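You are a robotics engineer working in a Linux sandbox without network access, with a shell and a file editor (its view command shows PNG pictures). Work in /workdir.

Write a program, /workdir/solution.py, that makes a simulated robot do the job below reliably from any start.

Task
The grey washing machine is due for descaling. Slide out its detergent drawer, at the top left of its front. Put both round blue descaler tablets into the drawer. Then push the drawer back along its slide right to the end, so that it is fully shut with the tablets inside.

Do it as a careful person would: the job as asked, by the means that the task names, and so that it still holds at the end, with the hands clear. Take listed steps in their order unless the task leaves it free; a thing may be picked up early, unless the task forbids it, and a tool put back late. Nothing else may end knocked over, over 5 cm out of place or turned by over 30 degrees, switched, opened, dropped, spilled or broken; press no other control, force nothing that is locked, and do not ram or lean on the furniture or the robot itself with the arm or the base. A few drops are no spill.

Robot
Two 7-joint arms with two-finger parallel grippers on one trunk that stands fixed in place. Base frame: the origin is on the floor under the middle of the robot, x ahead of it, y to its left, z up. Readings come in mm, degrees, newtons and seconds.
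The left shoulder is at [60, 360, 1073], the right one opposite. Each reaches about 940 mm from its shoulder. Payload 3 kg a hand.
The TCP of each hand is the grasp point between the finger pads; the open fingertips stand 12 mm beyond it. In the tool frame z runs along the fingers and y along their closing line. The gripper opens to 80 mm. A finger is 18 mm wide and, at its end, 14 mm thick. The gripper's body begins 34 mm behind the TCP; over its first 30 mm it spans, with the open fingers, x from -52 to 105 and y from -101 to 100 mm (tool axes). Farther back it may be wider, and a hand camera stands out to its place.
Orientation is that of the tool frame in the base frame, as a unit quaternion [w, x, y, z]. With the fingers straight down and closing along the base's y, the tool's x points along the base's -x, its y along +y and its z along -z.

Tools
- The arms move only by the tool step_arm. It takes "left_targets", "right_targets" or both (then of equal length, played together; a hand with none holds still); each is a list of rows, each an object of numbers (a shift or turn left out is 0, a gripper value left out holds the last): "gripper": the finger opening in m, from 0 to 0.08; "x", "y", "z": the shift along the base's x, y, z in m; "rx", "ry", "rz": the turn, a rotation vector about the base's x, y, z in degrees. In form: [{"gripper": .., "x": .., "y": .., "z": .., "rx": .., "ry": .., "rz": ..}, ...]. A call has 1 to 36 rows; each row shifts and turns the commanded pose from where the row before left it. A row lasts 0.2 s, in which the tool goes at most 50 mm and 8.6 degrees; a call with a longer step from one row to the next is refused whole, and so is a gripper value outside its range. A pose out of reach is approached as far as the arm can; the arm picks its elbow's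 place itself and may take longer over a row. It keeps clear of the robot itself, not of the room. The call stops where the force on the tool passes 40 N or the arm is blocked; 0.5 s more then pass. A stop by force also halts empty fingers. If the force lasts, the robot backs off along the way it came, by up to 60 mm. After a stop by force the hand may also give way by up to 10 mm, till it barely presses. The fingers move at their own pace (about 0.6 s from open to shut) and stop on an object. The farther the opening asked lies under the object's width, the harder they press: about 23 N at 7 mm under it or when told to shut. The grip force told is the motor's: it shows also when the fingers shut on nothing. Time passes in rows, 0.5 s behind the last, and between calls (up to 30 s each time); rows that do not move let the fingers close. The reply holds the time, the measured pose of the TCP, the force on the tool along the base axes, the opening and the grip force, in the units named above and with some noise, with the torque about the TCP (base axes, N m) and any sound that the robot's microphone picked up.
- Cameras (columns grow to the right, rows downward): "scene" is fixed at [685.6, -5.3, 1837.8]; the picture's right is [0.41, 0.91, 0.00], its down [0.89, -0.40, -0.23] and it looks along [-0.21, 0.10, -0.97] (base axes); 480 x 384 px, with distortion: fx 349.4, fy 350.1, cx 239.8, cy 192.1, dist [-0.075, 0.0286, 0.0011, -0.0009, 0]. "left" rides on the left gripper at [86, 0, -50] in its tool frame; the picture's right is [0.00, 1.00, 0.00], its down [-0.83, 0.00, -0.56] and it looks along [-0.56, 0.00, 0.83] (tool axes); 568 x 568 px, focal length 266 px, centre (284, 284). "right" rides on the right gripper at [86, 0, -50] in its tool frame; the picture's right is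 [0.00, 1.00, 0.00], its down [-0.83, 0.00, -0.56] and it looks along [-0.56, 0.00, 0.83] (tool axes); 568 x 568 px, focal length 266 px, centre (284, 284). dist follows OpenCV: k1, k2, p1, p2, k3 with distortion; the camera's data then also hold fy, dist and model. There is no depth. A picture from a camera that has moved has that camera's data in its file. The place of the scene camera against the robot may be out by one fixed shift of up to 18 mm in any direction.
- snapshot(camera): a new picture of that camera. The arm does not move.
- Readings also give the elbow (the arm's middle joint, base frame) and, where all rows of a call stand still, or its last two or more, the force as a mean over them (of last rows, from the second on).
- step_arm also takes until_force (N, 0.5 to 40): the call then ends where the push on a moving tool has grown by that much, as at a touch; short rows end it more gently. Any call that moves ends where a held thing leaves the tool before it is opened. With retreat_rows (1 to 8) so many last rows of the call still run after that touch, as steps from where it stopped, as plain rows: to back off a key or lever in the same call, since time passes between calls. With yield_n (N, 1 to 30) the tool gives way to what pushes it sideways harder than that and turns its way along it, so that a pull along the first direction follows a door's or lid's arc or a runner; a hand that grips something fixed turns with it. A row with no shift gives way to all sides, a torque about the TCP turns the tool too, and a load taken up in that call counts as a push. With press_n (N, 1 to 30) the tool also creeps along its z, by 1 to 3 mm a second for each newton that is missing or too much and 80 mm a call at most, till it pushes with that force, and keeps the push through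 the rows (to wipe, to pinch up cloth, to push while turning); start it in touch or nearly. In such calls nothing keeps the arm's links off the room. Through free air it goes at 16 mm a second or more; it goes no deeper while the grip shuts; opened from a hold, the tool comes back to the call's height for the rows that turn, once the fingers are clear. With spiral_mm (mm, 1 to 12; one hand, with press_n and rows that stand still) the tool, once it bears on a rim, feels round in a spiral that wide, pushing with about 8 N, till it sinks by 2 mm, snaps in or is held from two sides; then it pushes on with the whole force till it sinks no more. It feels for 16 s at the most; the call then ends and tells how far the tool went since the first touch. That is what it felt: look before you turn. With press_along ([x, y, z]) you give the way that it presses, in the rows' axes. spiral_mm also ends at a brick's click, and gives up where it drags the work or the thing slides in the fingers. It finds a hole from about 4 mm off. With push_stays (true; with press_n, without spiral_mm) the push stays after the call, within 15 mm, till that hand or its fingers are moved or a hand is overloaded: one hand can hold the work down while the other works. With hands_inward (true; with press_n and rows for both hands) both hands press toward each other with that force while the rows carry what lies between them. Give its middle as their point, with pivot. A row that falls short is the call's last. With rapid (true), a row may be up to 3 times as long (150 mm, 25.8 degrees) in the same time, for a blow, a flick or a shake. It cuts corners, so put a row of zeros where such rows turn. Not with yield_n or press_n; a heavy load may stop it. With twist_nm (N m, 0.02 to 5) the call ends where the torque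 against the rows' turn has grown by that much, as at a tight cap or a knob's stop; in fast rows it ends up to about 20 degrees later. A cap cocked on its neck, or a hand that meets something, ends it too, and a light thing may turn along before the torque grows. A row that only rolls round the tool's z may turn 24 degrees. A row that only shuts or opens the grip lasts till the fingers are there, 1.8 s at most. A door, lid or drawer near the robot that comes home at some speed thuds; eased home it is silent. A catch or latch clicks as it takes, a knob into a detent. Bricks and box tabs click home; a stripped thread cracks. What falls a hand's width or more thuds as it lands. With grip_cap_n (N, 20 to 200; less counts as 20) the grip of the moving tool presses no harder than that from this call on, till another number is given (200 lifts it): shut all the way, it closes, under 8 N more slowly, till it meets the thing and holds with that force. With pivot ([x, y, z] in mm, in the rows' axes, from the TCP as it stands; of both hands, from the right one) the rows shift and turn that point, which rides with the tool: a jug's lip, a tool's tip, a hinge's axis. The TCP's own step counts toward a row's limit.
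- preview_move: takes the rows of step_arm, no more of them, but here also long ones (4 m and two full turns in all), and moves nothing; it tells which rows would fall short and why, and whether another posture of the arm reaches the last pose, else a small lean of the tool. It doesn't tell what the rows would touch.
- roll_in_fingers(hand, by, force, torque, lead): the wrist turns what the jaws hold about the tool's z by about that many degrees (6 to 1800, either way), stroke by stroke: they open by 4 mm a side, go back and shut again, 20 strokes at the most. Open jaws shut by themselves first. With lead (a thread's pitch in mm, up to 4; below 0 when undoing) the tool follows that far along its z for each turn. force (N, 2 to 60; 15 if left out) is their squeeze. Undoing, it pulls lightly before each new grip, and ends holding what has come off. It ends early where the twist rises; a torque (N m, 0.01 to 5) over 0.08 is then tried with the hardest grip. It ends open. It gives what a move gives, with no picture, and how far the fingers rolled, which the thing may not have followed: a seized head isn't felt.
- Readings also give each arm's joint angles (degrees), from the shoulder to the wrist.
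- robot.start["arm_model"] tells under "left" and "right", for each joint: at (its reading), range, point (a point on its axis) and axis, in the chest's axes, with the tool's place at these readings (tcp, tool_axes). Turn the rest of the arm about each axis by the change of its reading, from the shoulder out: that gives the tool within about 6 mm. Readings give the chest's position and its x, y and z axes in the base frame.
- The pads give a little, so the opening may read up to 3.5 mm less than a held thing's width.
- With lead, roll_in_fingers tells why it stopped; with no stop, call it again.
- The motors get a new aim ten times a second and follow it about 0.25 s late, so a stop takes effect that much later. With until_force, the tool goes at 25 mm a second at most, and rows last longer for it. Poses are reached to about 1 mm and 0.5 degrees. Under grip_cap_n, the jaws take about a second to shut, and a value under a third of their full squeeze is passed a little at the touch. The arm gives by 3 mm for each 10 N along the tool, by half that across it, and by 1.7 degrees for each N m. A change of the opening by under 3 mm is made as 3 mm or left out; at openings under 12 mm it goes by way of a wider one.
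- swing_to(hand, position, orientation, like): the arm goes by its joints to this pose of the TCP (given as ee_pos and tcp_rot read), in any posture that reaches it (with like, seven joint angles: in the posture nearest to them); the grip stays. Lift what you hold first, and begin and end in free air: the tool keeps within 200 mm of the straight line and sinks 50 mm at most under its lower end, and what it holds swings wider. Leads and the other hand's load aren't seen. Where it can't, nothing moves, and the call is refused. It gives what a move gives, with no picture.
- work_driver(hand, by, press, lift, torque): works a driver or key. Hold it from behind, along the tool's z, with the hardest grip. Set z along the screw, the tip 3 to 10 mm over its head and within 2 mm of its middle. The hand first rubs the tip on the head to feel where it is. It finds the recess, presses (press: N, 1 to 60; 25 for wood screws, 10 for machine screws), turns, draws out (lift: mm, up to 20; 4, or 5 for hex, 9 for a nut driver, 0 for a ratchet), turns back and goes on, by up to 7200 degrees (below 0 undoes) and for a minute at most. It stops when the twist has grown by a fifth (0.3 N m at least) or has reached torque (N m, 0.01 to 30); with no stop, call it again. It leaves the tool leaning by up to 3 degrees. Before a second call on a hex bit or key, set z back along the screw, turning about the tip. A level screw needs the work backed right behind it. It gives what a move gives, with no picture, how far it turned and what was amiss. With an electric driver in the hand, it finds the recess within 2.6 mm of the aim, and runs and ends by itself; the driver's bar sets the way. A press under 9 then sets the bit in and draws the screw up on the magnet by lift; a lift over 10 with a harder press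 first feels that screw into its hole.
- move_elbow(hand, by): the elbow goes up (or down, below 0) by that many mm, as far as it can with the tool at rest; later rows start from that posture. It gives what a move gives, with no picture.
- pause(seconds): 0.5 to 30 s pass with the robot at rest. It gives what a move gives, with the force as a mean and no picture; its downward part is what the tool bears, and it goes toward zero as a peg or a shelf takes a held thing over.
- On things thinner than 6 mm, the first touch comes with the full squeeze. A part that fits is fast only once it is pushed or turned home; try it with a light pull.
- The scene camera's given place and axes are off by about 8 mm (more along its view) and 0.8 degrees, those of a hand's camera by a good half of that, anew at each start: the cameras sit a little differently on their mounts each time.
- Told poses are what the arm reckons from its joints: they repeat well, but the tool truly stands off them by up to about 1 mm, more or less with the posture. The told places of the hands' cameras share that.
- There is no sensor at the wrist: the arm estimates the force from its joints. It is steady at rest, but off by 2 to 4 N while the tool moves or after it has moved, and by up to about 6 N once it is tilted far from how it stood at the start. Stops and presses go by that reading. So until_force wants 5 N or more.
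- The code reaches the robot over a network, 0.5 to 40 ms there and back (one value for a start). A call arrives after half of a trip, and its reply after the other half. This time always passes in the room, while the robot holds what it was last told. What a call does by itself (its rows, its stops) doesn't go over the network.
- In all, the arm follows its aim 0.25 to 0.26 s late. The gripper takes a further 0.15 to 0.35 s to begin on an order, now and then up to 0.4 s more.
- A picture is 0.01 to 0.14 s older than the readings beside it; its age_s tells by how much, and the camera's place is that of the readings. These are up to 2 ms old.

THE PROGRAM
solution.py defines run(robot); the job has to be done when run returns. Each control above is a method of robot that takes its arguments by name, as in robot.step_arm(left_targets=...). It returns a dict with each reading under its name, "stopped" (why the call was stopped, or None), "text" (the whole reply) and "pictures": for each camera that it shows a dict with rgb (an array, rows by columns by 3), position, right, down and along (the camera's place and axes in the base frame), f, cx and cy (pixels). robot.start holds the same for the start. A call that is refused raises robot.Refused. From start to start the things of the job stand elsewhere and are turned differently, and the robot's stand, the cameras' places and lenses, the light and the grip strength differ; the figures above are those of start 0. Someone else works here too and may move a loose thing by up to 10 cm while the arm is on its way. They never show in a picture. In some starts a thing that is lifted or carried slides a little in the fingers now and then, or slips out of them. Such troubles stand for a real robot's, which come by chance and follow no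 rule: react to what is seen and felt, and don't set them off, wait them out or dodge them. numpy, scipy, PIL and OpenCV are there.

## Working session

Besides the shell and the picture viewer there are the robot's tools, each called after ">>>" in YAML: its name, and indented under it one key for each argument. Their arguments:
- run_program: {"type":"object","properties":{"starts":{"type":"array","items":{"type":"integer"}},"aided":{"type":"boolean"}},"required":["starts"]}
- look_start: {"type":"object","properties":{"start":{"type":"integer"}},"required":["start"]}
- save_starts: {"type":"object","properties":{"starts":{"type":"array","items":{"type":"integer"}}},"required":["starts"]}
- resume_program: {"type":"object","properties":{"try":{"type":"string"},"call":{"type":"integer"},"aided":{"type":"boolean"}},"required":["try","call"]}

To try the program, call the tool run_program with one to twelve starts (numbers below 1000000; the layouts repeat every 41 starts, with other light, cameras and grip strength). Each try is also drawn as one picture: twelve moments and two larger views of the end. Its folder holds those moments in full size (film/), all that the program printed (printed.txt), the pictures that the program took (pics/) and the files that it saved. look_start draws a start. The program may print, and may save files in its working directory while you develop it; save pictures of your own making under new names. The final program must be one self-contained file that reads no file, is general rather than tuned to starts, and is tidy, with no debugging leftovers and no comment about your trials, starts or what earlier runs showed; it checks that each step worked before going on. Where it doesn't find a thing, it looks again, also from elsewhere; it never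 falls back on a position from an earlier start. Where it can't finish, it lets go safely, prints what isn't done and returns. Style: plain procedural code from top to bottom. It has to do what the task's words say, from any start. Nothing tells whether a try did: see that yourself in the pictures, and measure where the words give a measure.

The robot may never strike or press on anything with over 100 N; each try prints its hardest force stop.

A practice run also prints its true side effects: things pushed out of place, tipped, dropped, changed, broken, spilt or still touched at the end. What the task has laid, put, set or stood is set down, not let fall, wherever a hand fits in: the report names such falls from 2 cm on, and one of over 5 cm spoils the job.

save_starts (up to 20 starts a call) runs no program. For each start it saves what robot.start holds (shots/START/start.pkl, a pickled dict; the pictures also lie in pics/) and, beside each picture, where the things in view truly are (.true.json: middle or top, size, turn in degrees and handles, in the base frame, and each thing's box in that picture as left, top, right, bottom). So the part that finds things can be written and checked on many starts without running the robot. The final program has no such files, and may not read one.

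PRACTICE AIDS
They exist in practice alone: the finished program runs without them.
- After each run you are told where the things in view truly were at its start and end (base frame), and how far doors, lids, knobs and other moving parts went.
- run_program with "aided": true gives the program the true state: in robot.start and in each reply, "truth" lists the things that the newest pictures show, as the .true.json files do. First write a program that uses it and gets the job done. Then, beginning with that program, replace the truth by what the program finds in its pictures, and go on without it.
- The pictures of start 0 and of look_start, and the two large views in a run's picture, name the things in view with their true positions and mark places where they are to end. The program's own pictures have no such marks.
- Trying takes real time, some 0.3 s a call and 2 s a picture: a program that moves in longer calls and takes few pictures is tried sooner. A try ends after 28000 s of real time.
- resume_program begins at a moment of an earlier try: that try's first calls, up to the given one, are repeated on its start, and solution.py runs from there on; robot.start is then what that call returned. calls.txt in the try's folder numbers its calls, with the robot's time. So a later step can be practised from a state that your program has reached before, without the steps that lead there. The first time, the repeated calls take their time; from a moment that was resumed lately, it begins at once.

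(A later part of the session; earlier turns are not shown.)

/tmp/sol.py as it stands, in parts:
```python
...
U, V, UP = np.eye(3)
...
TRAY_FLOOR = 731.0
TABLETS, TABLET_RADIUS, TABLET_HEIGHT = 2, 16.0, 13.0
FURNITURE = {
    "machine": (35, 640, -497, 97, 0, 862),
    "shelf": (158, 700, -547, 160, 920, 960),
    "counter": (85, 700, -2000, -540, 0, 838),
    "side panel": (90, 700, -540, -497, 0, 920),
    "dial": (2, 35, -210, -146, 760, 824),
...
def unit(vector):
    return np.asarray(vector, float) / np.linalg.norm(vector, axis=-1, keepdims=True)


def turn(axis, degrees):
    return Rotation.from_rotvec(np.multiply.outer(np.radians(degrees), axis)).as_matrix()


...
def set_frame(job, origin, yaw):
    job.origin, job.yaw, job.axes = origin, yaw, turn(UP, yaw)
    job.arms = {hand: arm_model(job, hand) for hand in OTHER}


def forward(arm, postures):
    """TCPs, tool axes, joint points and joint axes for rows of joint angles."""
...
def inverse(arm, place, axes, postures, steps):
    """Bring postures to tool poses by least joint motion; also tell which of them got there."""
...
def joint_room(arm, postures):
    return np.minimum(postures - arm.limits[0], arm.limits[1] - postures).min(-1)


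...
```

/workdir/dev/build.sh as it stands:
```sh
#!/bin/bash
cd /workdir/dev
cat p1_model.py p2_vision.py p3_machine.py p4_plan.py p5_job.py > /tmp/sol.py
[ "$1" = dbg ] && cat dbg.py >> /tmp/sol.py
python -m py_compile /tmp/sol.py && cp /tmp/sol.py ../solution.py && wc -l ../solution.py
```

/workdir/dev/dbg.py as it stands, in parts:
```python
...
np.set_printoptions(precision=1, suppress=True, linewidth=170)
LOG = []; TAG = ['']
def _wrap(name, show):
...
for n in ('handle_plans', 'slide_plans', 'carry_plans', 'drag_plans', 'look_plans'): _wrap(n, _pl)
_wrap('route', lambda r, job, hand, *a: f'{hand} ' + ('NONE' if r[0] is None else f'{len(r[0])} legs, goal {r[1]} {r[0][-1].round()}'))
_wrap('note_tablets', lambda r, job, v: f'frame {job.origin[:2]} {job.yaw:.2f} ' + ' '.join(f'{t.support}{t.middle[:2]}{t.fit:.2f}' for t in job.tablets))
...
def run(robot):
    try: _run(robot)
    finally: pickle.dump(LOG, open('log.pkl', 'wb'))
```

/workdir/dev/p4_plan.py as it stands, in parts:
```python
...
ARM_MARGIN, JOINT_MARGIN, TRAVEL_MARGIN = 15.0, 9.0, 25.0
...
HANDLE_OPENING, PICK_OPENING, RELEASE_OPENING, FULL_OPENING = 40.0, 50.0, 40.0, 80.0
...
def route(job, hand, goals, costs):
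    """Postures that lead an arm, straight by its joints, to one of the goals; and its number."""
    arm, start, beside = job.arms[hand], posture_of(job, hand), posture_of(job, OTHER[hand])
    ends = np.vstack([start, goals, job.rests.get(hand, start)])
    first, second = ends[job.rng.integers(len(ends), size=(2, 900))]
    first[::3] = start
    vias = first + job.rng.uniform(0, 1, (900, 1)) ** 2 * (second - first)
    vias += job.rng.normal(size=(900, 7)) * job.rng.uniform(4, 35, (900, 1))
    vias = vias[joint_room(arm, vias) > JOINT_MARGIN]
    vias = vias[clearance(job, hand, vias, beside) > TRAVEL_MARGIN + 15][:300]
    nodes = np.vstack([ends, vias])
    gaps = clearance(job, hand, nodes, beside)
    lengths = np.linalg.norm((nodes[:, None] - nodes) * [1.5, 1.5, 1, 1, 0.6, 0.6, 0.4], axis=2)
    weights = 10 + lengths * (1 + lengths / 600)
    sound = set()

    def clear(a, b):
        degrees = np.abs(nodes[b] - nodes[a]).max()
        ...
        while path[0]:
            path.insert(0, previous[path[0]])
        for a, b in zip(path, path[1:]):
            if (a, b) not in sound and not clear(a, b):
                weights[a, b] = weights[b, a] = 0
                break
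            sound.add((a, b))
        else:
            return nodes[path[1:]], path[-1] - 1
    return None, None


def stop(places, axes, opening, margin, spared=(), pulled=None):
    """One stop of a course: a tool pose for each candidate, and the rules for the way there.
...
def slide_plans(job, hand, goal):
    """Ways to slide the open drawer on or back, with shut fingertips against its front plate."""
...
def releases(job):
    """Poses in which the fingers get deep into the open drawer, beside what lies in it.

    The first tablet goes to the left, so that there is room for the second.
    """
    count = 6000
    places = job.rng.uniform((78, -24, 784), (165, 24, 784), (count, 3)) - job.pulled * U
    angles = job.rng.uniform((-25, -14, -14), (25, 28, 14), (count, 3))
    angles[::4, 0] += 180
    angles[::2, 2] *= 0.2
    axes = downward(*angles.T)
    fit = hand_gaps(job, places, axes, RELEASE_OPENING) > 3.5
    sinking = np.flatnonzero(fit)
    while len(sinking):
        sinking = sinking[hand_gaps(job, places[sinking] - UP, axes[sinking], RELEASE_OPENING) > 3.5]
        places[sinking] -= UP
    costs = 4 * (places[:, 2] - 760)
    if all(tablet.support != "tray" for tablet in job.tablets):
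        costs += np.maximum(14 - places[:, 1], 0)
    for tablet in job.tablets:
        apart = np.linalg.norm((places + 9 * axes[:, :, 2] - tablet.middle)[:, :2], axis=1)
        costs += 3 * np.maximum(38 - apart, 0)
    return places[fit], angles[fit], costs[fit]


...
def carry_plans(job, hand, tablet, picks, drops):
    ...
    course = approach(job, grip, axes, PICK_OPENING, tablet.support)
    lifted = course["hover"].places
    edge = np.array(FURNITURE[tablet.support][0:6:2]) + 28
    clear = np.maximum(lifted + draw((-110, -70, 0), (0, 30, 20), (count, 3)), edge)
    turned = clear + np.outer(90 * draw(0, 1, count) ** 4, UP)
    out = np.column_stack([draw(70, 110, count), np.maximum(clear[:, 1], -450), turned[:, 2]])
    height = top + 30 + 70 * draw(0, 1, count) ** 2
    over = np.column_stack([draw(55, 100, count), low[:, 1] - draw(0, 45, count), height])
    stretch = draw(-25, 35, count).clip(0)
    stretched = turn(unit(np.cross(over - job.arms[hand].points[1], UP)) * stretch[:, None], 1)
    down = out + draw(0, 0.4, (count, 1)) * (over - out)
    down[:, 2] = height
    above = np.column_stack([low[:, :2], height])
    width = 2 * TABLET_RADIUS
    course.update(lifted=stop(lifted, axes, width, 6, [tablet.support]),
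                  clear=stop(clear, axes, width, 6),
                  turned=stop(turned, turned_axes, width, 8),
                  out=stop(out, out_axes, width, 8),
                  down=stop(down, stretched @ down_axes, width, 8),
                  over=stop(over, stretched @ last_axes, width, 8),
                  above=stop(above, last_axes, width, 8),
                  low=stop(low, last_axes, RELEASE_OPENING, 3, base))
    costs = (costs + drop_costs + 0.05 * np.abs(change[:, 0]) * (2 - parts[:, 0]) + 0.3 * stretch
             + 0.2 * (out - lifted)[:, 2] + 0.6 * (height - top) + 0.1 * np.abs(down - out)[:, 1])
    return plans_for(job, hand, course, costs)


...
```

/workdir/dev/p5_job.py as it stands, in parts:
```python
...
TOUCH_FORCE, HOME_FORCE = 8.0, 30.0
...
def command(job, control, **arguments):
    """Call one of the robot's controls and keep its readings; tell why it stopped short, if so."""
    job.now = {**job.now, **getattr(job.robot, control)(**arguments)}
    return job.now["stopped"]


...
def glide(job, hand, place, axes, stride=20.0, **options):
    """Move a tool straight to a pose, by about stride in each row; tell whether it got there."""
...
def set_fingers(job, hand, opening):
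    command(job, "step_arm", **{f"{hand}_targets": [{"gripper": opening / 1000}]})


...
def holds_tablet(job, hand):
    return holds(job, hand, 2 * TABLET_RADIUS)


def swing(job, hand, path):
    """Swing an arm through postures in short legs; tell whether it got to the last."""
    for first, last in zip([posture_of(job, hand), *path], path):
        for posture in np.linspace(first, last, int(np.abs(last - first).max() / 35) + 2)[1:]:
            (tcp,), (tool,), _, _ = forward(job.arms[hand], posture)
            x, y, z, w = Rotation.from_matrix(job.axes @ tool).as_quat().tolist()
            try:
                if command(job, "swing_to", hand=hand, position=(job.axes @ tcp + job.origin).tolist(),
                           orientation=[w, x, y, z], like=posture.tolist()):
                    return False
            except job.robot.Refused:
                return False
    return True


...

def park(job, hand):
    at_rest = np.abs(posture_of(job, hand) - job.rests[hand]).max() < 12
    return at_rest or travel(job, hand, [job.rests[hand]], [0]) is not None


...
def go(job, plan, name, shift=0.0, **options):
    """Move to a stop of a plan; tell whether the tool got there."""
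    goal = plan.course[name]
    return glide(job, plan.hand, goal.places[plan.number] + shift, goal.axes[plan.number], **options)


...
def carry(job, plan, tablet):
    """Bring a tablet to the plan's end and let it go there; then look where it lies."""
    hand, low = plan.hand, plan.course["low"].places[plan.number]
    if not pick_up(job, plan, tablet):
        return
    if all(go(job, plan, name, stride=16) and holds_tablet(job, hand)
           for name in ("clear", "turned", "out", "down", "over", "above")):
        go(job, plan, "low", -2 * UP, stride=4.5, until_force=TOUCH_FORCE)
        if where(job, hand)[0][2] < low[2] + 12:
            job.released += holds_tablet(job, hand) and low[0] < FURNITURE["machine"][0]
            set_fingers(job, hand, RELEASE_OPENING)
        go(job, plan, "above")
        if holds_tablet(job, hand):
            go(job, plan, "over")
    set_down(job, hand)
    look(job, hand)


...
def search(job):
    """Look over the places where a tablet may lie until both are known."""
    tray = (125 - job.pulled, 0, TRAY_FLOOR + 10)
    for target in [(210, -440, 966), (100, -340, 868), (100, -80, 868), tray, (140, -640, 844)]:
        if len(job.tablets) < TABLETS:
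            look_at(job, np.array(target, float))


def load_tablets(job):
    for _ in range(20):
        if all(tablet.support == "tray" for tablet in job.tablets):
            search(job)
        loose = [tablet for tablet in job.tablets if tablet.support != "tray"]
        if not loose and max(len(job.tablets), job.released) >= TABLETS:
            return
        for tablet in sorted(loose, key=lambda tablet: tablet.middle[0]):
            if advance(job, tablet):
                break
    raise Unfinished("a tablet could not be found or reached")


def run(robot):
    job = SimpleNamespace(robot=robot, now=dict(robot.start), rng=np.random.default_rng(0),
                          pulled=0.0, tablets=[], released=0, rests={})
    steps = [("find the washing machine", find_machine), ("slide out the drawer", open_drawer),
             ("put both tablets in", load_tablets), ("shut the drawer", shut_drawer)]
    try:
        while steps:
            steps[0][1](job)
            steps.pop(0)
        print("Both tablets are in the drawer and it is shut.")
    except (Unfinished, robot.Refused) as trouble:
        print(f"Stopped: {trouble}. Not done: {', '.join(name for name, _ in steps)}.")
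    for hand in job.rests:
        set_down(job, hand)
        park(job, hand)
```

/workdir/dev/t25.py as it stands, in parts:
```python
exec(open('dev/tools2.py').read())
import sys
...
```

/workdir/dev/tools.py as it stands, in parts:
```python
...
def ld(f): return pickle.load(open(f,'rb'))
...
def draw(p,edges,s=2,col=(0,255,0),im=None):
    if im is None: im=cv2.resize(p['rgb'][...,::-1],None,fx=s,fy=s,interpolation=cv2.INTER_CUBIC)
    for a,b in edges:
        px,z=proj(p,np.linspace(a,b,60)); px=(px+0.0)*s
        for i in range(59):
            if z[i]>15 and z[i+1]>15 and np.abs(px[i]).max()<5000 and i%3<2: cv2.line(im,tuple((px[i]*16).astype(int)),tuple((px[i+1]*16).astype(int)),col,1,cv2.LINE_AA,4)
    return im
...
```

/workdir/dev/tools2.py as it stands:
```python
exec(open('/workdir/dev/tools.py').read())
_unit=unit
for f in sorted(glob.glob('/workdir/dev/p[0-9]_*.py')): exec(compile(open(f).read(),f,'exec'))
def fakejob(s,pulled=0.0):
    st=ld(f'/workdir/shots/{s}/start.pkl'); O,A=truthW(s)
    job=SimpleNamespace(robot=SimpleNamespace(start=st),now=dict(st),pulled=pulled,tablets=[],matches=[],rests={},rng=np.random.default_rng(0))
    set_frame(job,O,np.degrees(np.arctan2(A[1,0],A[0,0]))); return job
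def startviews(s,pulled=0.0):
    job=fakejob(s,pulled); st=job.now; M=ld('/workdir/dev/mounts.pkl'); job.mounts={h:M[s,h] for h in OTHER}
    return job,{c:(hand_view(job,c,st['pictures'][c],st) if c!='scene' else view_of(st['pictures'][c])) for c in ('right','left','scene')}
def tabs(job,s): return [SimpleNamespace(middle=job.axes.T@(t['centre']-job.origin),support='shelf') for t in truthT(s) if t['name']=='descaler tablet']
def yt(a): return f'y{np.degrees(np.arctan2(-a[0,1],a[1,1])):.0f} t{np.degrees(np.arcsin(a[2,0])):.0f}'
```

>>> resume_program:
  try: "014_start41"
  call: 113

```text
start 41: the program ran to its end; ended at 256 s after 7 calls; force stops 0; side effects: none; picture: runs/015_start41/film.png
truly, at the start (base frame, mm): detergent drawer middle [604.0, 380.0, 763.0], slid to 0.0 (shut 0.0, open 164.0); descaler tablet middle [766.0, -32.0, 966.0], turned 114.0 degrees; descaler tablet middle [731.0, -131.0, 966.0], turned 135.0 degrees; microwave time dial middle [731.0, 92.0, 1108.0], turned to 0.0 degrees (shut 0.0, open 300.0); microwave start button middle [740.0, 74.0, 1048.0], slid to -0.0 (shut 0.0, open 3.0); bag clip jaw middle [778.0, 154.0, 1232.0], turned to -0.0 degrees (shut 0.0, open 120.0); bag clip middle [778.0, 155.0, 1225.0], turned -88.0 degrees; microwave stop button middle [740.0, 110.0, 1048.0], slid to -0.0 (shut 0.0, open 3.0); microwave door release button middle [736.0, 92.0, 1005.0], slid to -0.0 (shut 0.0, open 10.0); air freshener pot middle [835.0, -130.0, 990.0], turned -90.0 degrees; microwave door middle [751.0, 312.0, 1098.0], turned to 0.0 degrees (shut 0.0, open 88.0); pothos plant middle [940.0, -112.0, 1116.0], turned -90.0 degrees; washing machine programme dial middle [530.0, 202.0,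 792.0], turned to 0.0 degrees (shut 0.0, open 250.0); laundry soap bottle middle [815.0, -242.0, 916.0], turned -81.0 degrees; dish rag middle [712.0, -223.0, 843.0], its own corners [[680.0, -190.0, 837.0], [637.0, -299.0, 838.0], [784.0, -293.0, 837.0], [788.0, -168.0, 838.0]], 75% lying open; white storage tub middle [885.0, 218.0, 1289.0], turned -92.0 degrees
truly, at the end (base frame, mm): detergent drawer middle [447.0, 380.0, 763.0], slid to 157.0 (shut 0.0, open 164.0); descaler tablet middle [453.0, 394.0, 745.0], turned 120.0 degrees; inside of the detergent drawer top [505.0, 380.0, 731.0], turned -90.0 degrees; descaler tablet middle [429.0, 389.0, 738.0], turned -178.0 degrees
truly, parts that move: detergent drawer slides from 0 (shut) to 164 (open) mm: 0 at the start, 0 to 157 on the way, 157 at the end; microwave time dial turns from 0 (shut) to 300 (open) degrees: 0 at the start, 0 to 0 on the way, 0 at the end; microwave start button slides from 0 (shut) to 3 (open) mm: -0 at the start, -0 to -0 on the way, -0 at the end; bag clip jaw turns from 0 (shut) to 120 (open) degrees: -0 at the start, -0 to -0 on the way, -0 at the end; microwave stop button slides from 0 (shut) to 3 (open) mm: -0 at the start, -0 to -0 on the way, -0 at the end; microwave door release button slides from 0 (shut) to 10 (open) mm: -0 at the start, -0 to -0 on the way, -0 at the end; microwave door turns from 0 (shut) to 88 (open) degrees: 0 at the start, 0 to 0 on the way, 0 at the end; washing machine programme dial turns from 0 (shut) to 250 (open) degrees: 0 at the start, 0 to 0 on the way, 0 at the end
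True
1 refused it found no way there; nothing moved [ 396.08125122  340.09619405 1412.09503108]
0.9 ok [-2.0, -51.7, 0.3, 128.7, 10.2, 65.1, -19.7] [416.0, 342.6, 1392.5] 250.2 None
0.75 ok [-2.0, -47.3, 0.5, 129.4, 9.0, 63.9, -20.9] [441.7, 346.7, 1361.3] 251.8 None
0.5 ok [-2.3, -40.3, 1.2, 131.0, 6.9, 61.2, -22.4] [479.1, 350.5, 1305.2] 252.7 None
0.25 ok [-2.3, -33.2, 1.6, 132.2, 4.9, 59.0, -24.1] [507.7, 353.7, 1245.1] 253.6 None
1 ok [-2.3, -54.6, 0.5, 128.1, 11.2, 66.4, -19.1] [395.7, 339.7, 1412.7] 255.1 None
1 ok [-2.3, -54.5, 0.4, 128.0, 11.2, 66.5, -19.1] [395.9, 339.9, 1412.6] 255.8 None
```

```bash
cd /workdir && export OMP_NUM_THREADS=1 OPENBLAS_NUM_THREADS=1; python - <<'E'
def sub(s,old,new):
    assert s.count(old)==1,(s.count(old),old); return s.replace(old,new)
p='dev/p5_job.py'; s=open(p).read()
old=s[s.index('def swing('):s.index('def park(')]
s=sub(s,old,'''def swing(job, hand, first, last):
    """Swing an arm between postures, by halves if that is far or refused; tell if it got there."""
    degrees = np.abs(last - first).max()
    if degrees < 38:
        (tcp,), (tool,), _, _ = forward(job.arms[hand], last)
        x, y, z, w = Rotation.from_matrix(job.axes @ tool).as_quat().tolist()
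        try:
            return not command(job, "swing_to", hand=hand, orientation=[w, x, y, z],
                               position=(job.axes @ tcp + job.origin).tolist(), like=last.tolist())
        except job.robot.Refused:
            if degrees < 6:
                return glide(job, hand, tcp, tool, stride=5, until_force=TOUCH_FORCE)
    middle = (first + last) / 2
    return swing(job, hand, first, middle) and swing(job, hand, middle, last)


def travel(job, hand, goals, costs):
    """Bring an arm to one of the postures; tell to which, or None."""
    for _ in range(3):
        path, number = route(job, hand, goals, costs)
        if path is not None and all(swing(job, hand, *leg) for leg in zip(path, path[1:])):
            return number
    return None


''')
s=sub(s,'''            job.released += holds_tablet(job, hand) and low[0] < FURNITURE["machine"][0]
            set_fingers(job, hand, RELEASE_OPENING)
        go(job, plan, "above")
        if holds_tablet(job, hand):
            go(job, plan, "over")
''','''            if holds_tablet(job, hand) and low[0] < FURNITURE["machine"][0]:
                job.released.append(low)
            set_fingers(job, hand, RELEASE_OPENING)
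        go(job, plan, "above")
        go(job, plan, "over" if holds_tablet(job, hand) else "sight")
''')
s=sub(s,'''    tray = (125 - job.pulled, 0, TRAY_FLOOR + 10)
    for target in [(210, -440, 966), (100, -340, 868), (100, -80, 868), tray, (140, -640, 844)]:
        if len(job.tablets) < TABLETS:
''','''    targets = [(210, -440, 966), (100, -340, 868), (100, -80, 868), (140, -640, 844)]
    targets.insert(0 if len(job.released) > len(job.tablets) else 3, (100 - job.pulled, 0, 740))
    for target in targets:
        if len(job.tablets) < TABLETS:
''')
s=sub(s,"max(len(job.tablets), job.released) >= TABLETS","max(len(job.tablets), len(job.released)) >= TABLETS")
s=sub(s,"released=0","released=[]")
open(p,'w').write(s)

p='dev/p4_plan.py'; s=open(p).read()
s=sub(s,"return nodes[path[1:]], path[-1] - 1","return nodes[path], path[-1] - 1")
s=sub(s,'''    vias = vias[joint_room(arm, vias) > JOINT_MARGIN]
''','''    tcp, tool, _, _ = forward(arm, first[:90])
    raised = tcp + job.rng.uniform((-80, -80, 0), (40, 60, 240), (90, 3))
    vias[:90] = inverse(arm, raised, tool, first[:90], 5)[0]
    vias = vias[joint_room(arm, vias) > JOINT_MARGIN]
''')
s=sub(s,'''    if all(tablet.support != "tray" for tablet in job.tablets):
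        costs += np.maximum(14 - places[:, 1], 0)
    for tablet in job.tablets:
        apart = np.linalg.norm((places + 9 * axes[:, :, 2] - tablet.middle)[:, :2], axis=1)
''','''    taken = [tablet.middle for tablet in job.tablets if tablet.support == "tray"] or job.released
    if not taken:
        costs += np.maximum(14 - places[:, 1], 0)
    for spot in taken:
        apart = np.linalg.norm((places + 9 * axes[:, :, 2] - spot)[:, :2], axis=1)
''')
s=sub(s,'''    stretch = draw(-25, 35, count).clip(0)
    stretched = turn(unit(np.cross(over - job.arms[hand].points[1], UP)) * stretch[:, None], 1)
''','''    stretch = draw(-25, 35, count).clip(0)
    outward = unit(np.cross(over - job.arms[hand].points[1], UP)) * stretch[:, None]
''')
s=sub(s,'''                  down=stop(down, stretched @ down_axes, width, 8),
                  over=stop(over, stretched @ last_axes, width, 8),
''','''                  down=stop(down, turn(outward, 1) @ down_axes, width, 8),
                  over=stop(over, turn(outward, 1) @ last_axes, width, 8),
                  sight=stop((over + above) / 2, turn(outward, 0.5) @ last_axes, width, 8),
''')
open(p,'w').write(s)
p='dev/tools2.py'; s=open(p).read()
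s=sub(s,"rests={},rng","rests={},released=[],rng"); open(p,'w').write(s)
p='dev/dbg.py'; s=open(p).read()
s=sub(s,"{len(r[0])} legs","{len(r[0])-1} legs"); open(p,'w').write(s)
E
cat > dev/t26.py <<'E'
exec(open('dev/tools2.py').read())
np.set_printoptions(precision=0,suppress=True,linewidth=200)
L=ld('runs/014_start41/log.pkl')
job=fakejob(0,108.3); job.now={**job.now,**L[15]}; set_frame(job,L[15]['origin'],L[15]['yaw'])
job.rests={'left':np.array([-3.,-54,1,128,12,67,-20]),'right':np.array([-1.,-33,-29,137,13,92,1])}
P=slide_plans(job,'right',158)
for i in range(6):
    t0=time.time(); r=route(job,'right',[p.posture for p in P],[p.cost for p in P]); print(None if r[0] is None else len(r[0]),time.time()-t0)
E
python dev/t26.py
```

```text
4 0.2481393814086914
3 0.21351861953735352
4 0.2001955509185791
4 0.2761821746826172
4 0.20293116569519043
4 0.22930645942687988
```

```bash
cd /workdir && python - <<'E'
p='dev/dbg.py'; s=open(p).read()
s=s.replace("LOG = []; TAG = ['']","LOG = []; TAG = ['']; TRACE = []\ndef trace(*a): TRACE.append(' '.join(map(str, a)))")
s=s.replace("print(","trace(")
s=s.replace("finally: pickle.dump(LOG, open('log.pkl', 'wb'))","""finally:
        pickle.dump(LOG, open('log.pkl', 'wb')); open('trace.txt', 'w').write('\\n'.join(TRACE) + '\\n')
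        for l in TRACE:
            if 'REFUSED' in l or 'NONE' in l or 'stopped' in l or 'heard' in l: print(l[:75], l[75:].split('):')[-1][:45], l[l.find('heard'):] if 'heard' in l else '')
        print([l for l in TRACE if 'note_tablets' in l][-1:])""")
open(p,'w').write(s)
E
dev/build.sh dbg
```

```text
1309 ../solution.py
```

>>> run_program:
  starts: [82,43,61,74,48,55]

```text
start 82: the program ran to its end; ended at 309 s after 142 calls; force stops 0; side effects: none; picture: runs/016_start82/film.png
truly, at the start (base frame, mm): detergent drawer middle [604.0, 380.0, 763.0], slid to 0.0 (shut 0.0, open 164.0); descaler tablet middle [766.0, -32.0, 966.0], turned 114.0 degrees; descaler tablet middle [731.0, -131.0, 966.0], turned 135.0 degrees; microwave time dial middle [731.0, 92.0, 1108.0], turned to 0.0 degrees (shut 0.0, open 300.0); microwave start button middle [740.0, 74.0, 1048.0], slid to -0.0 (shut 0.0, open 3.0); microwave stop button middle [740.0, 110.0, 1048.0], slid to -0.0 (shut 0.0, open 3.0); bag clip jaw middle [778.0, 154.0, 1232.0], turned to -0.0 degrees (shut 0.0, open 120.0); bag clip middle [778.0, 155.0, 1225.0], turned -88.0 degrees; microwave door release button middle [736.0, 92.0, 1005.0], slid to -0.0 (shut 0.0, open 10.0); air freshener pot middle [835.0, -130.0, 990.0], turned -90.0 degrees; microwave door middle [751.0, 312.0, 1098.0], turned to 0.0 degrees (shut 0.0, open 88.0); pothos plant middle [940.0, -112.0, 1116.0], turned -90.0 degrees; white storage tub middle [885.0, 218.0, 1289.0], turned -92.0 degrees; dish rag middle [712.0, -223.0, 843.0], its own corners [[680.0, -190.0, 837.0], [637.0, -299.0, 838.0], [784.0, -293.0, 837.0], [788.0, -168.0, 838.0]], 75% lying open; laundry soap bottle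 middle [815.0, -242.0, 916.0], turned -81.0 degrees
truly, at the end (base frame, mm): detergent drawer middle [604.0, 380.0, 763.0], slid to -0.0 (shut 0.0, open 164.0); descaler tablet middle [594.0, 389.0, 738.0], turned 107.0 degrees; descaler tablet middle [605.0, 352.0, 738.0], turned 128.0 degrees
truly, parts that move: detergent drawer slides from 0 (shut) to 164 (open) mm: 0 at the start, 0 to 155.8 on the way, -0 at the end; microwave time dial turns from 0 (shut) to 300 (open) degrees: 0 at the start, 0 to 0 on the way, 0 at the end; microwave start button slides from 0 (shut) to 3 (open) mm: -0 at the start, -0 to -0 on the way, -0 at the end; microwave stop button slides from 0 (shut) to 3 (open) mm: -0 at the start, -0 to -0 on the way, -0 at the end; bag clip jaw turns from 0 (shut) to 120 (open) degrees: -0 at the start, -0 to -0 on the way, -0 at the end; microwave door release button slides from 0 (shut) to 10 (open) mm: -0 at the start, -0 to -0 on the way, -0 at the end; microwave door turns from 0 (shut) to 88 (open) degrees: 0 at the start, 0 to 0 on the way, 0 at the end; washing machine programme dial turns from 0 (shut) to 250 (open) degrees: 0 at the start, 0 to 0 on the way, 0 at the end
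Both tablets are in the drawer and it is shut.
55 step_ l low [  90.4 -139.2  883.1] F[-0.5 -1.2 -0.2] g30.0/34 arm58 j25   the force on the tool changed by as much as  
REFUSED swing_to it found no way there; nothing moved  
REFUSED swing_to it found no way there; nothing moved  
124 step_ r slid [ 15.1 -25.8 823.5] F[-9.5 -3.4 -1.2] g0.0/26 arm62 j25 st  the force on the tool changed by as much as  heard: thud
132 step_ r slid [ 16.3  -1.5 826.9] F[-5.3 -0.2  3.4] g0.0/26 arm66 j17 st  the force on the tool changed by as much as  
['  [note_tablets 0.1s] frame [513.8 381.5] -0.25 tray[-66.1 -28.6]0.96 tray[-76.7   9.4]0.94']

start 43: the program ran to its end; ended at 251 s after 118 calls; force stops 0; side effects: none; picture: runs/016_start43/film.png
truly, at the start (base frame, mm): detergent drawer middle [604.0, 380.0, 763.0], slid to 0.0 (shut 0.0, open 164.0); descaler tablet middle [789.0, -47.0, 966.0], turned -115.0 degrees; descaler tablet middle [692.0, -98.0, 966.0], turned -6.0 degrees; microwave time dial middle [731.0, 92.0, 1108.0], turned to 0.0 degrees (shut 0.0, open 300.0); microwave start button middle [739.0, 74.0, 1048.0], slid to -0.0 (shut 0.0, open 3.0); microwave stop button middle [739.0, 110.0, 1048.0], slid to -0.0 (shut 0.0, open 3.0); microwave door release button middle [735.0, 92.0, 1005.0], slid to -0.0 (shut 0.0, open 10.0); bag clip middle [778.0, 155.0, 1225.0], turned -88.0 degrees; bag clip jaw middle [778.0, 154.0, 1232.0], turned to -0.0 degrees (shut 0.0, open 120.0); air freshener pot middle [835.0, -130.0, 990.0], turned -90.0 degrees; pothos plant middle [940.0, -112.0, 1116.0], turned -90.0 degrees; dish rag middle [712.0, -223.0, 843.0], its own corners [[680.0, -190.0, 837.0], [637.0, -299.0, 838.0], [784.0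, -293.0, 837.0], [788.0, -168.0, 838.0]], 75% lying open; laundry soap bottle middle [815.0, -242.0, 916.0], turned -80.0 degrees; microwave door middle [751.0, 312.0, 1098.0], turned to 0.0 degrees (shut 0.0, open 88.0); white storage tub middle [884.0, 218.0, 1289.0], turned -92.0 degrees; wad of plastic bags middle [995.0, 132.0, 1257.0]
truly, at the end (base frame, mm): detergent drawer middle [604.0, 380.0, 763.0], slid to -0.0 (shut 0.0, open 164.0); descaler tablet middle [608.0, 365.0, 738.0], turned -36.0 degrees; descaler tablet middle [593.0, 395.0, 738.0], turned 65.0 degrees
truly, parts that move: detergent drawer slides from 0 (shut) to 164 (open) mm: 0 at the start, 0 to 157.7 on the way, -0 at the end; microwave time dial turns from 0 (shut) to 300 (open) degrees: 0 at the start, 0 to 0 on the way, 0 at the end; microwave start button slides from 0 (shut) to 3 (open) mm: -0 at the start, -0 to -0 on the way, -0 at the end; microwave stop button slides from 0 (shut) to 3 (open) mm: -0 at the start, -0 to -0 on the way, -0 at the end; microwave door release button slides from 0 (shut) to 10 (open) mm: -0 at the start, -0 to -0 on the way, -0 at the end; bag clip jaw turns from 0 (shut) to 120 (open) degrees: -0 at the start, -0 to -0 on the way, -0 at the end; microwave door turns from 0 (shut) to 88 (open) degrees: 0 at the start, 0 to 0 on the way, 0 at the end; washing machine programme dial turns from 0 (shut) to 250 (open) degrees: 0 at the start, 0 to 0 on the way, 0 at the end
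Both tablets are in the drawer and it is shut.
REFUSED swing_to it found no way there; nothing moved  
REFUSED swing_to it found no way there; nothing moved  
101 step_ r slid [ 15.9 -25.5 824.7] F[-6.8 -1.6  0.7] g0.0/17 arm62 j20 st  the force on the tool changed by as much as  heard: thud
109 step_ r slid [ 16.5 -25.5 822.3] F[-6.3 -2.8  1.2] g0.0/16 arm61 j21 st  the force on the tool changed by as much as  
['  [note_tablets 0.1s] frame [512.6 380. ] -0.17 tray[-64.2 -15.7]0.91 tray[-79.  15.]0.88']

start 61: the program ran to its end; ended at 372 s after 181 calls; force stops 0; side effects: none; picture: runs/016_start61/film.png
truly, at the start (base frame, mm): detergent drawer middle [978.0, 125.0, 763.0], slid to 0.0 (shut 0.0, open 164.0); descaler tablet middle [788.0, -228.0, 966.0], turned 45.0 degrees; descaler tablet middle [665.0, -315.0, 966.0], turned 43.0 degrees; microwave time dial middle [865.0, -169.0, 1108.0], turned to 0.0 degrees (shut 0.0, open 300.0); air freshener pot middle [781.0, -400.0, 990.0], turned -135.0 degrees; microwave start button middle [858.0, -188.0, 1048.0], slid to -0.0 (shut 0.0, open 3.0); microwave stop button middle [884.0, -162.0, 1048.0], slid to -0.0 (shut 0.0, open 3.0); microwave door release button middle [868.0, -172.0, 1005.0], slid to -0.0 (shut 0.0, open 10.0); laundry soap bottle middle [688.0, -465.0, 916.0], turned -125.0 degrees; dish rag middle [629.0, -379.0, 843.0], its own corners [[629.0, -333.0, 837.0], [522.0, -379.0, 838.0], [630.0, -479.0, 837.0], [721.0, -393.0, 838.0]], 75% lying open; bag clip middle [943.0, -158.0, 1225.0], turned -133.0 degrees; bag clip jaw middle [942.0, -158.0, 1232.0], turned to -0.0 degrees (shut 0.0, open 120.0); pothos plant middle [869.0, -461.0, 1116.0], turned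 -135.0 degrees
truly, at the end (base frame, mm): detergent drawer middle [978.0, 125.0, 763.0], slid to 0.0 (shut 0.0, open 164.0); dish rag middle [629.0, -379.0, 843.0], its own corners [[629.0, -333.0, 837.0], [522.0, -379.0, 838.0], [630.0, -479.0, 837.0], [721.0, -393.0, 838.0]], 75% lying open; laundry soap bottle middle [688.0, -465.0, 916.0], turned -125.0 degrees
truly, parts that move: detergent drawer slides from 0 (shut) to 164 (open) mm: 0 at the start, 0 to 160.2 on the way, 0 at the end; microwave time dial turns from 0 (shut) to 300 (open) degrees: 0 at the start, 0 to 0 on the way, 0 at the end; microwave start button slides from 0 (shut) to 3 (open) mm: -0 at the start, -0 to -0 on the way, -0 at the end; microwave stop button slides from 0 (shut) to 3 (open) mm: -0 at the start, -0 to -0 on the way, -0 at the end; microwave door release button slides from 0 (shut) to 10 (open) mm: -0 at the start, -0 to -0 on the way, -0 at the end; bag clip jaw turns from 0 (shut) to 120 (open) degrees: -0 at the start, -0 to -0 on the way, -0 at the end; washing machine programme dial turns from 0 (shut) to 250 (open) degrees: 0 at the start, 0 to 0 on the way, 0 at the end; microwave door turns from 0 (shut) to 88 (open) degrees: 0 at the start, 0 to 0 on the way, 0 at the end
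Both tablets are in the drawer and it is shut.
54 step_ r low [  92.4 -256.1  880.5] F[-0.4 -0.6  3.1] g30.2/42 arm56 j27   the force on the tool changed by as much as  
106 step_ r low [  92.  -247.6  879.4] F[ 0.4 -0.1  3.2] g30.2/42 arm65 j25  the force on the tool changed by as much as  
174 step_ l slid [ 19.6   8.  813.4] F[-5.4  1.5  0.3] g0.0/32 arm-47 j15 s  the force on the tool changed by as much as  
['  [note_tablets 0.1s] frame [914.1 188.7] -45.05 tray[-76.5  -2.4]0.95']

start 74: the program ran to its end; ended at 292 s after 132 calls; force stops 0; side effects: none; picture: runs/016_start74/film.png
truly, at the start (base frame, mm): detergent drawer middle [908.0, 125.0, 763.0], slid to 0.0 (shut 0.0, open 164.0); descaler tablet middle [764.0, -223.0, 966.0], turned -148.0 degrees; descaler tablet middle [637.0, -334.0, 966.0], turned -30.0 degrees; microwave time dial middle [794.0, -169.0, 1108.0], turned to 0.0 degrees (shut 0.0, open 300.0); microwave start button middle [787.0, -188.0, 1048.0], slid to -0.0 (shut 0.0, open 3.0); air freshener pot middle [711.0, -399.0, 990.0], turned -135.0 degrees; microwave stop button middle [813.0, -162.0, 1048.0], slid to -0.0 (shut 0.0, open 3.0); microwave door release button middle [797.0, -172.0, 1005.0], slid to -0.0 (shut 0.0, open 10.0); bag clip middle [872.0, -158.0, 1225.0], turned -133.0 degrees; bag clip jaw middle [871.0, -158.0, 1232.0], turned to -0.0 degrees (shut 0.0, open 120.0); pothos plant middle [798.0, -461.0, 1116.0], turned -135.0 degrees; laundry soap bottle middle [617.0, -464.0, 916.0], turned -125.0 degrees; dish rag middle [558.0, -379.0, 843.0], its own corners [[559.0, -333.0, 837.0], [451.0, -378.0, 838.0], [560.0, -479.0, 837.0], [650.0, -393.0, 838.0]], 75% lying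 open; white storage tub middle [992.0, -188.0, 1289.0], turned -137.0 degrees; microwave door middle [964.0, -27.0, 1098.0], turned to 0.0 degrees (shut 0.0, open 88.0); pink strainer tub middle [1019.0, -163.0, 1302.0], turned -137.0 degrees
truly, at the end (base frame, mm): detergent drawer middle [908.0, 125.0, 763.0], slid to 0.0 (shut 0.0, open 164.0); washroom door middle [596.0, 686.0, 998.0], turned to 0.0 degrees (shut 0.0, open 88.0)
truly, parts that move: detergent drawer slides from 0 (shut) to 164 (open) mm: 0 at the start, 0 to 158 on the way, 0 at the end; microwave time dial turns from 0 (shut) to 300 (open) degrees: 0 at the start, 0 to 0 on the way, 0 at the end; microwave start button slides from 0 (shut) to 3 (open) mm: -0 at the start, -0 to -0 on the way, -0 at the end; microwave stop button slides from 0 (shut) to 3 (open) mm: -0 at the start, -0 to -0 on the way, -0 at the end; microwave door release button slides from 0 (shut) to 10 (open) mm: -0 at the start, -0 to -0 on the way, -0 at the end; bag clip jaw turns from 0 (shut) to 120 (open) degrees: -0 at the start, -0 to -0 on the way, -0 at the end; microwave door turns from 0 (shut) to 88 (open) degrees: 0 at the start, 0 to 0 on the way, 0 at the end; washing machine programme dial turns from 0 (shut) to 250 (open) degrees: 0 at the start, 0 to 0 on the way, 0 at the end
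Both tablets are in the drawer and it is shut.
88 step_ r low [  91.7 -235.2  880.4] F[ 0.2 -0.1  1.9] g30.4/23 arm57 j34   the force on the tool changed by as much as  
125 step_ l slid [ 19.9 -13.1 821.8] F[-6.2 -3.5 -1.2] g0.0/15 arm61 j26 st  the force on the tool changed by as much as  
['  [note_tablets 0.1s] frame [841.5 188.9] -44.81 tray[-65.   12.3]0.90 tray[-87.7 -10.5]0.88']

start 48: the program ran to its end; ended at 316 s after 143 calls; force stops 1, the hardest at 40 N; side effects: none; picture: runs/016_start48/film.png
truly, at the start (base frame, mm): detergent drawer middle [696.0, -87.0, 763.0], slid to 0.0 (shut 0.0, open 164.0); descaler tablet middle [504.0, -398.0, 966.0], turned 144.0 degrees; descaler tablet middle [455.0, -471.0, 966.0], turned 153.0 degrees; microwave time dial middle [582.0, -381.0, 1108.0], turned to 0.0 degrees (shut 0.0, open 300.0); bag clip jaw middle [659.0, -370.0, 1232.0], turned to -0.0 degrees (shut 0.0, open 120.0); bag clip middle [660.0, -370.0, 1225.0], turned -133.0 degrees; microwave start button middle [575.0, -400.0, 1048.0], slid to -0.0 (shut 0.0, open 3.0); microwave stop button middle [601.0, -374.0, 1048.0], slid to -0.0 (shut 0.0, open 3.0); microwave door release button middle [585.0, -384.0, 1005.0], slid to -0.0 (shut 0.0, open 10.0); white storage tub middle [780.0, -400.0, 1289.0], turned -137.0 degrees; pink strainer tub middle [807.0, -375.0, 1302.0], turned -137.0 degrees; wad of plastic bags middle [798.0, -540.0, 1257.0]; microwave door middle [752.0, -239.0, 1098.0], turned to 0.0 degrees (shut 0.0, open 88.0); air freshener pot middle [499.0, -612.0, 990.0], turned -135.0 degrees; pothos plant middle [586.0, -673.0, 1116.0], turned -135.0 degrees; tub lid middle [885.0, -203.0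, 1226.0], turned -132.0 degrees
truly, at the end (base frame, mm): detergent drawer middle [696.0, -87.0, 763.0], slid to 0.0 (shut 0.0, open 164.0); descaler tablet middle [665.0, -87.0, 738.0], turned 168.0 degrees; descaler tablet middle [711.0, -80.0, 738.0], turned 143.0 degrees; laundry soap bottle middle [405.0, -677.0, 916.0], turned -125.0 degrees; washroom door middle [384.0, 473.0, 998.0], turned to 0.0 degrees (shut 0.0, open 88.0); air freshener pot middle [499.0, -612.0, 990.0], turned -135.0 degrees; dish rag middle [346.0, -591.0, 843.0], its own corners [[347.0, -545.0, 837.0], [239.0, -591.0, 838.0], [348.0, -691.0, 837.0], [438.0, -605.0, 838.0]], 75% lying open
truly, parts that move: detergent drawer slides from 0 (shut) to 164 (open) mm: 0 at the start, 0 to 158.6 on the way, 0 at the end; microwave time dial turns from 0 (shut) to 300 (open) degrees: 0 at the start, 0 to 0 on the way, 0 at the end; bag clip jaw turns from 0 (shut) to 120 (open) degrees: -0 at the start, -0 to -0 on the way, -0 at the end; microwave start button slides from 0 (shut) to 3 (open) mm: -0 at the start, -0 to -0 on the way, -0 at the end; microwave stop button slides from 0 (shut) to 3 (open) mm: -0 at the start, -0 to -0 on the way, -0 at the end; microwave door release button slides from 0 (shut) to 10 (open) mm: -0 at the start, -0 to -0 on the way, -0 at the end; microwave door turns from 0 (shut) to 88 (open) degrees: 0 at the start, 0 to 0 on the way, 0 at the end; washroom door turns from 0 (shut) to 88 (open) degrees: 0 at the start, 0 to 0 on the way, 0 at the end
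Both tablets are in the drawer and it is shut.
REFUSED swing_to it found no way there; nothing moved  
56 step_ l low [  92.9 -260.5  881.2] F[ 0.  -0.1  2.1] g29.7/33 arm76 j43   the force on the tool changed by as much as  
100 step_ l touch [ 104.6 -259.3  880.1] F[-1.5  1.6  2.4] g49.7/0 arm78 j3  the force on the tool passed its limit at 40 
135 step_ r slid [ 16.6 -16.  813.6] F[-1.7 -0.1 -3. ] g0.0/23 arm-14 j52 s  the force on the tool changed by as much as  heard: thud
['  [note_tablets 0.1s] frame [632.5 -23.3] -45.24 tray[-63.4  15.7]0.95 tray[-90.2 -21.9]0.92']

start 55: the program ran to its end; ended at 320 s after 148 calls; force stops 0; side effects: none; picture: runs/016_start55/film.png
truly, at the start (base frame, mm): detergent drawer middle [837.0, 54.0, 763.0], slid to 0.0 (shut 0.0, open 164.0); descaler tablet middle [672.0, -319.0, 966.0], turned -133.0 degrees; descaler tablet middle [607.0, -406.0, 966.0], turned 145.0 degrees; microwave time dial middle [723.0, -240.0, 1108.0], turned to 0.0 degrees (shut 0.0, open 300.0); microwave start button middle [717.0, -258.0, 1048.0], slid to -0.0 (shut 0.0, open 3.0); bag clip jaw middle [800.0, -229.0, 1232.0], turned to -0.0 degrees (shut 0.0, open 120.0); bag clip middle [801.0, -228.0, 1225.0], turned -133.0 degrees; microwave stop button middle [742.0, -233.0, 1048.0], slid to -0.0 (shut 0.0, open 3.0); microwave door release button middle [727.0, -243.0, 1005.0], slid to -0.0 (shut 0.0, open 10.0); air freshener pot middle [640.0, -470.0, 990.0], turned -135.0 degrees; pothos plant middle [727.0, -532.0, 1116.0], turned -135.0 degrees; white storage tub middle [921.0, -259.0, 1289.0], turned -137.0 degrees; laundry soap bottle middle [547.0, -535.0, 916.0], turned -125.0 degrees; pink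 strainer tub middle [948.0, -234.0, 1302.0], turned -137.0 degrees; microwave door middle [893.0, -98.0, 1098.0], turned to 0.0 degrees (shut 0.0, open 88.0); dish rag middle [488.0, -449.0, 843.0], its own corners [[488.0, -403.0, 837.0], [380.0, -449.0, 838.0], [489.0, -550.0, 837.0], [580.0, -464.0, 838.0]], 75% lying open
truly, at the end (base frame, mm): detergent drawer middle [837.0, 54.0, 763.0], slid to -0.0 (shut 0.0, open 164.0); laundry soap bottle middle [547.0, -535.0, 916.0], turned -125.0 degrees; dish rag middle [488.0, -449.0, 843.0], its own corners [[488.0, -403.0, 837.0], [380.0, -449.0, 838.0], [489.0, -550.0, 837.0], [580.0, -464.0, 838.0]], 75% lying open; air freshener pot middle [640.0, -470.0, 990.0], turned -135.0 degrees; washroom door middle [525.0, 615.0, 998.0], turned to 0.0 degrees (shut 0.0, open 88.0)
truly, parts that move: detergent drawer slides from 0 (shut) to 164 (open) mm: 0 at the start, 0 to 160.5 on the way, -0 at the end; microwave time dial turns from 0 (shut) to 300 (open) degrees: 0 at the start, 0 to 0 on the way, 0 at the end; microwave start button slides from 0 (shut) to 3 (open) mm: -0 at the start, -0 to -0 on the way, -0 at the end; bag clip jaw turns from 0 (shut) to 120 (open) degrees: -0 at the start, -0 to -0 on the way, -0 at the end; microwave stop button slides from 0 (shut) to 3 (open) mm: -0 at the start, -0 to -0 on the way, -0 at the end; microwave door release button slides from 0 (shut) to 10 (open) mm: -0 at the start, -0 to -0 on the way, -0 at the end; microwave door turns from 0 (shut) to 88 (open) degrees: 0 at the start, 0 to 0 on the way, 0 at the end; washing machine programme dial turns from 0 (shut) to 250 (open) degrees: 0 at the start, 0 to 0 on the way, 0 at the end
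Both tablets are in the drawer and it is shut.
50 step_ r low [  91.  -129.6  880.1] F[-0.8 -0.4  1.4] g30.4/24 arm62 j31   the force on the tool changed by as much as  
102 step_ r low [  98.7 -150.5  879.9] F[-1.8 -0.4  2.2] g30.4/24 arm57 j48  the force on the tool changed by as much as  
141 step_ l slid [ 19.7 -21.1 825.9] F[-5.   0.4  1.3] g0.0/16 arm-28 j40 s  the force on the tool changed by as much as  
['  [note_tablets 0.1s] frame [772.3 119.3] -44.81 tray[-78.5 -22.8]0.94 tray[-81.6  13.9]0.91']
```

```bash
cd /workdir && echo 48; grep -n -B16 -A28 "^100 step" runs/016_start48/trace.txt | cut -d- -f2- | cut -c1-190; echo 82; grep -A14 "^123 step" runs/016_start82/trace.txt | cut -c1-130
```

```text
48
86 swing r  [  99.4 -100.9 1072.6] F[-0.6  0.4 -1.3] g40.3/0 arm105 j48 dq1  
87 swing r  [ 114.2 -264.9 1257.9] F[ 1.2  2.2 -0.3] g40.3/0 arm81 j44 dq2  
88 swing r  [ 123.9 -401.8 1339.6] F[ 1.5  0.4 -1.7] g40.3/0 arm66 j45 dq0  
89 swing r  [ 129.8 -548.  1360.5] F[ 1.8  0.5 -0.9] g40.3/0 arm65 j45 dq2  
90 swing r  [ 138.8 -678.8 1317.7] F[ 3.1  0.  -2.5] g40.3/0 arm101 j43 dq0  
91 swing r  [ 146.3 -774.1 1223.6] F[ 1.5  1.4 -1.8] g40.3/0 arm159 j37 dq0  
92 step_ l  [-529.3   28.6 1362.6] F[0.3 0.9 1.1] g49.7/0 arm61 j42  
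  [route 0.1s] left 2 legs, goal 0 [-86. -55. 131.  91.  62.  27. -24.]
93 swing l  [-298.4   27.7 1325.5] F[-0.   1.6  0.3] g49.7/0 arm60 j51 dq8  
94 swing l  [-100.2   -6.5 1161.2] F[-0.9  1.6  0.5] g49.7/0 arm64 j53 dq3  
95 swing l  [  32.1 -113.4 1031.1] F[0.5 2.6 1.4] g49.7/0 arm75 j47 dq1  
96 swing l  [  87.3 -233.5  904.3] F[0.1 1.3 1.3] g49.7/0 arm89 j34 dq1  
  [take_up 51.6s] from actual posture: 31 planned 31
97 step_ l entry [  87.3 -233.6  905.6] F[0.3 0.8 1.6] g49.7/0 arm89 j34  
98 step_ l hover [  92.7 -259.7  904.3] F[-0.2  1.3  2.3] g49.7/0 arm81 j35  
  [note_tablets 0.1s] frame [632.7 -23.3] -45.24 machine[ 106.5 -257.8]0.91 tray[-65.7  14.4]0.97
259.3  880.1] F[-1.5  1.6  2.4] g49.7/0 arm78 j33 stopped in row 8 (left hand): the force on the tool passed its limit at 40 N (the readings are from after the stop); the commanded pose is n
101 step_ l hover [  91.9 -260.1  904. ] F[-1.   0.7  0.6] g49.7/0 arm81 j35  
  [note_tablets 0.1s] frame [632.6 -23.3] -45.24 machine[ 106.3 -257.7]0.91 tray[-65.7  14.4]0.97
103 step_ l entry [  88.1 -233.6  905.5] F[0.4 1.1 2.3] g49.7/0 arm88 j34  
  [carry_plans 8.7s] left 8 cost 131 y2 t-24 l0 > y13 t6 l-2 [-69.1 -13.6 766. ]
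  [carry_plans 7.0s] right 8 cost 167 y2 t-24 l0 > y13 t6 l1 [-67.5 -10.3 765. ]
  [route 0.1s] left 1 legs, goal 0 [-75. -68. 111.  89.  76.  49. -24.]
104 swing l  [  78.2 -258.8  923.5] F[-1.6  2.   0.1] g49.7/0 arm57 j32 dq0  
  [take_up 23.4s] from actual posture: 29 planned 29
105 step_ l entry [  78.1 -258.9  923.5] F[-1.6  2.3  0.3] g49.7/0 arm57 j32  
106 step_ l hover [  99.1 -257.7  903.9] F[1.1 0.6 1.7] g49.7/0 arm67 j28  
  [note_tablets 0.1s] frame [632.5 -23.3] -45.24 machine[ 105.4 -257.3]0.92 tray[-65.7  14.4]0.97
108 step_ l touch [ 104.2 -258.1  880. ] F[-3.1  2.   5.2] g49.7/0 arm69 j26  
109 step_ l  [ 104.3 -257.9  880. ] F[-1.4  1.5  5.7] g30.4/32 arm69 j26  
110 step_ l lifted [  98.2 -258.   902.6] F[-0.1  0.8  3.2] g30.4/33 arm68 j28  
111 step_ l clear [  63.6 -294.1  915.6] F[-0.5  0.6  0.8] g30.4/33 arm33 j32  
112 step_ l turned [  62.  -293.5  915. ] F[-1.5  1.1  2.1] g30.4/33 arm72 j28  
113 step_ l out [  76.9 -294.5  915. ] F[-0.9  0.8  1.5] g30.4/33 arm60 j19  
114 step_ l down [  75.1 -220.1  899. ] F[0.8 1.1 1.6] g30.4/33 arm53 j27  
115 step_ l over [ 71.6 -25.8 898.7] F[-0.   0.1  1.2] g30.4/33 arm54 j26  
116 step_ l above [-69.  -13.1 899.8] F[-0.2  0.5  0.7] g30.4/33 arm96 j38  
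117 step_ l low [-69.1 -12.7 763.4] F[0.9 0.5 1.5] g30.4/33 arm32 j28  
118 step_ l  [-69.1 -12.7 763.4] F[1.1 0.6 1.6] g40.5/0 arm32 j28  
119 step_ l above [-69.2 -13.7 899.8] F[0.1 1.  1.4] g40.5/0 arm97 j39  
120 step_ l sight [  1.4 -20.4 898.3] F[0.5 0.2 1.2] g40.5/0 arm107 j34  
  [note_tablets 0.1s] frame [632.5 -23.3] -45.24 tray[-63.4  15.7]0.95 tray[-90.2 -21.9]0.92
  [slide_plans 0.7s] left 8 cost 44 y10 t-28 l-2 > y10 t-28 l-2 [-18.   17.2 868.9]
  [slide_plans 1.1s] right 8 cost 42 y175 t77 l-2 > y175 t77 l-2 [-39.7 -16.3 821.6]
  [route 0.2s] left 3 legs, goal 0 [ -4. -58.  -4. 124.   8. 102.  46.]
82
123 step_ r slid [  3.8 -25.8 823.5] F[-3.3  2.4 -1. ] g0.0/26 arm59 j26  
124 step_ r slid [ 15.1 -25.8 823.5] F[-9.5 -3.4 -1.2] g0.0/26 arm62 j25 stopped in row 22 (right hand): the force on the tool cha
125 step_ r  [  2.2 -26.5 823.7] F[-0.9  0.2 -1.1] g0.0/26 arm73 j27  
126 step_ r  [-20.  -40.7 859.9] F[-1.7  1.1 -0.6] g0.0/26 arm112 j35  
  [drawer_in 0.0s] seen 34.0 believed 0.0
  [slide_plans 0.6s] left 8 cost 54 y-44 t-8 l30 > y-44 t-8 l30 [-21.9 -10.8 857.6]
  [slide_plans 0.7s] right 8 cost 37 y-177 t54 l-21 > y-177 t54 l-21 [-35.4 -12.7 845.9]
  [route 0.1s] right 1 legs, goal 0 [  53.   62.   24.   71. -105.   57.  -38.]
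128 swing r  [-69.1 -12.2 846.8] F[-1.6  2.3 -1.6] g0.0/25 arm43 j37 dq1  
  [take_up 4.2s] from actual posture: 44 planned 44
129 step_ r entry [-69.5 -13.3 845.3] F[-1.4  2.5 -1.9] g0.0/25 arm43 j37  
130 step_ r before [-31.   -3.  823.9] F[-0.7  2.4 -0.9] g0.0/26 arm75 j29  
131 step_ r slid [  7.   -3.  826.2] F[-0.9  2.6 -0.2] g0.0/26 arm74 j21  
132 step_ r slid [ 16.3  -1.5 826.9] F[-5.3 -0.2  3.4] g0.0/26 arm66 j17 stopped in row 20 (right hand): the force on the tool cha
133 step_ r  [  0.8  -2.3 825.2] F[-0.1  2.5 -0.7] g0.0/26 arm99 j22  
```

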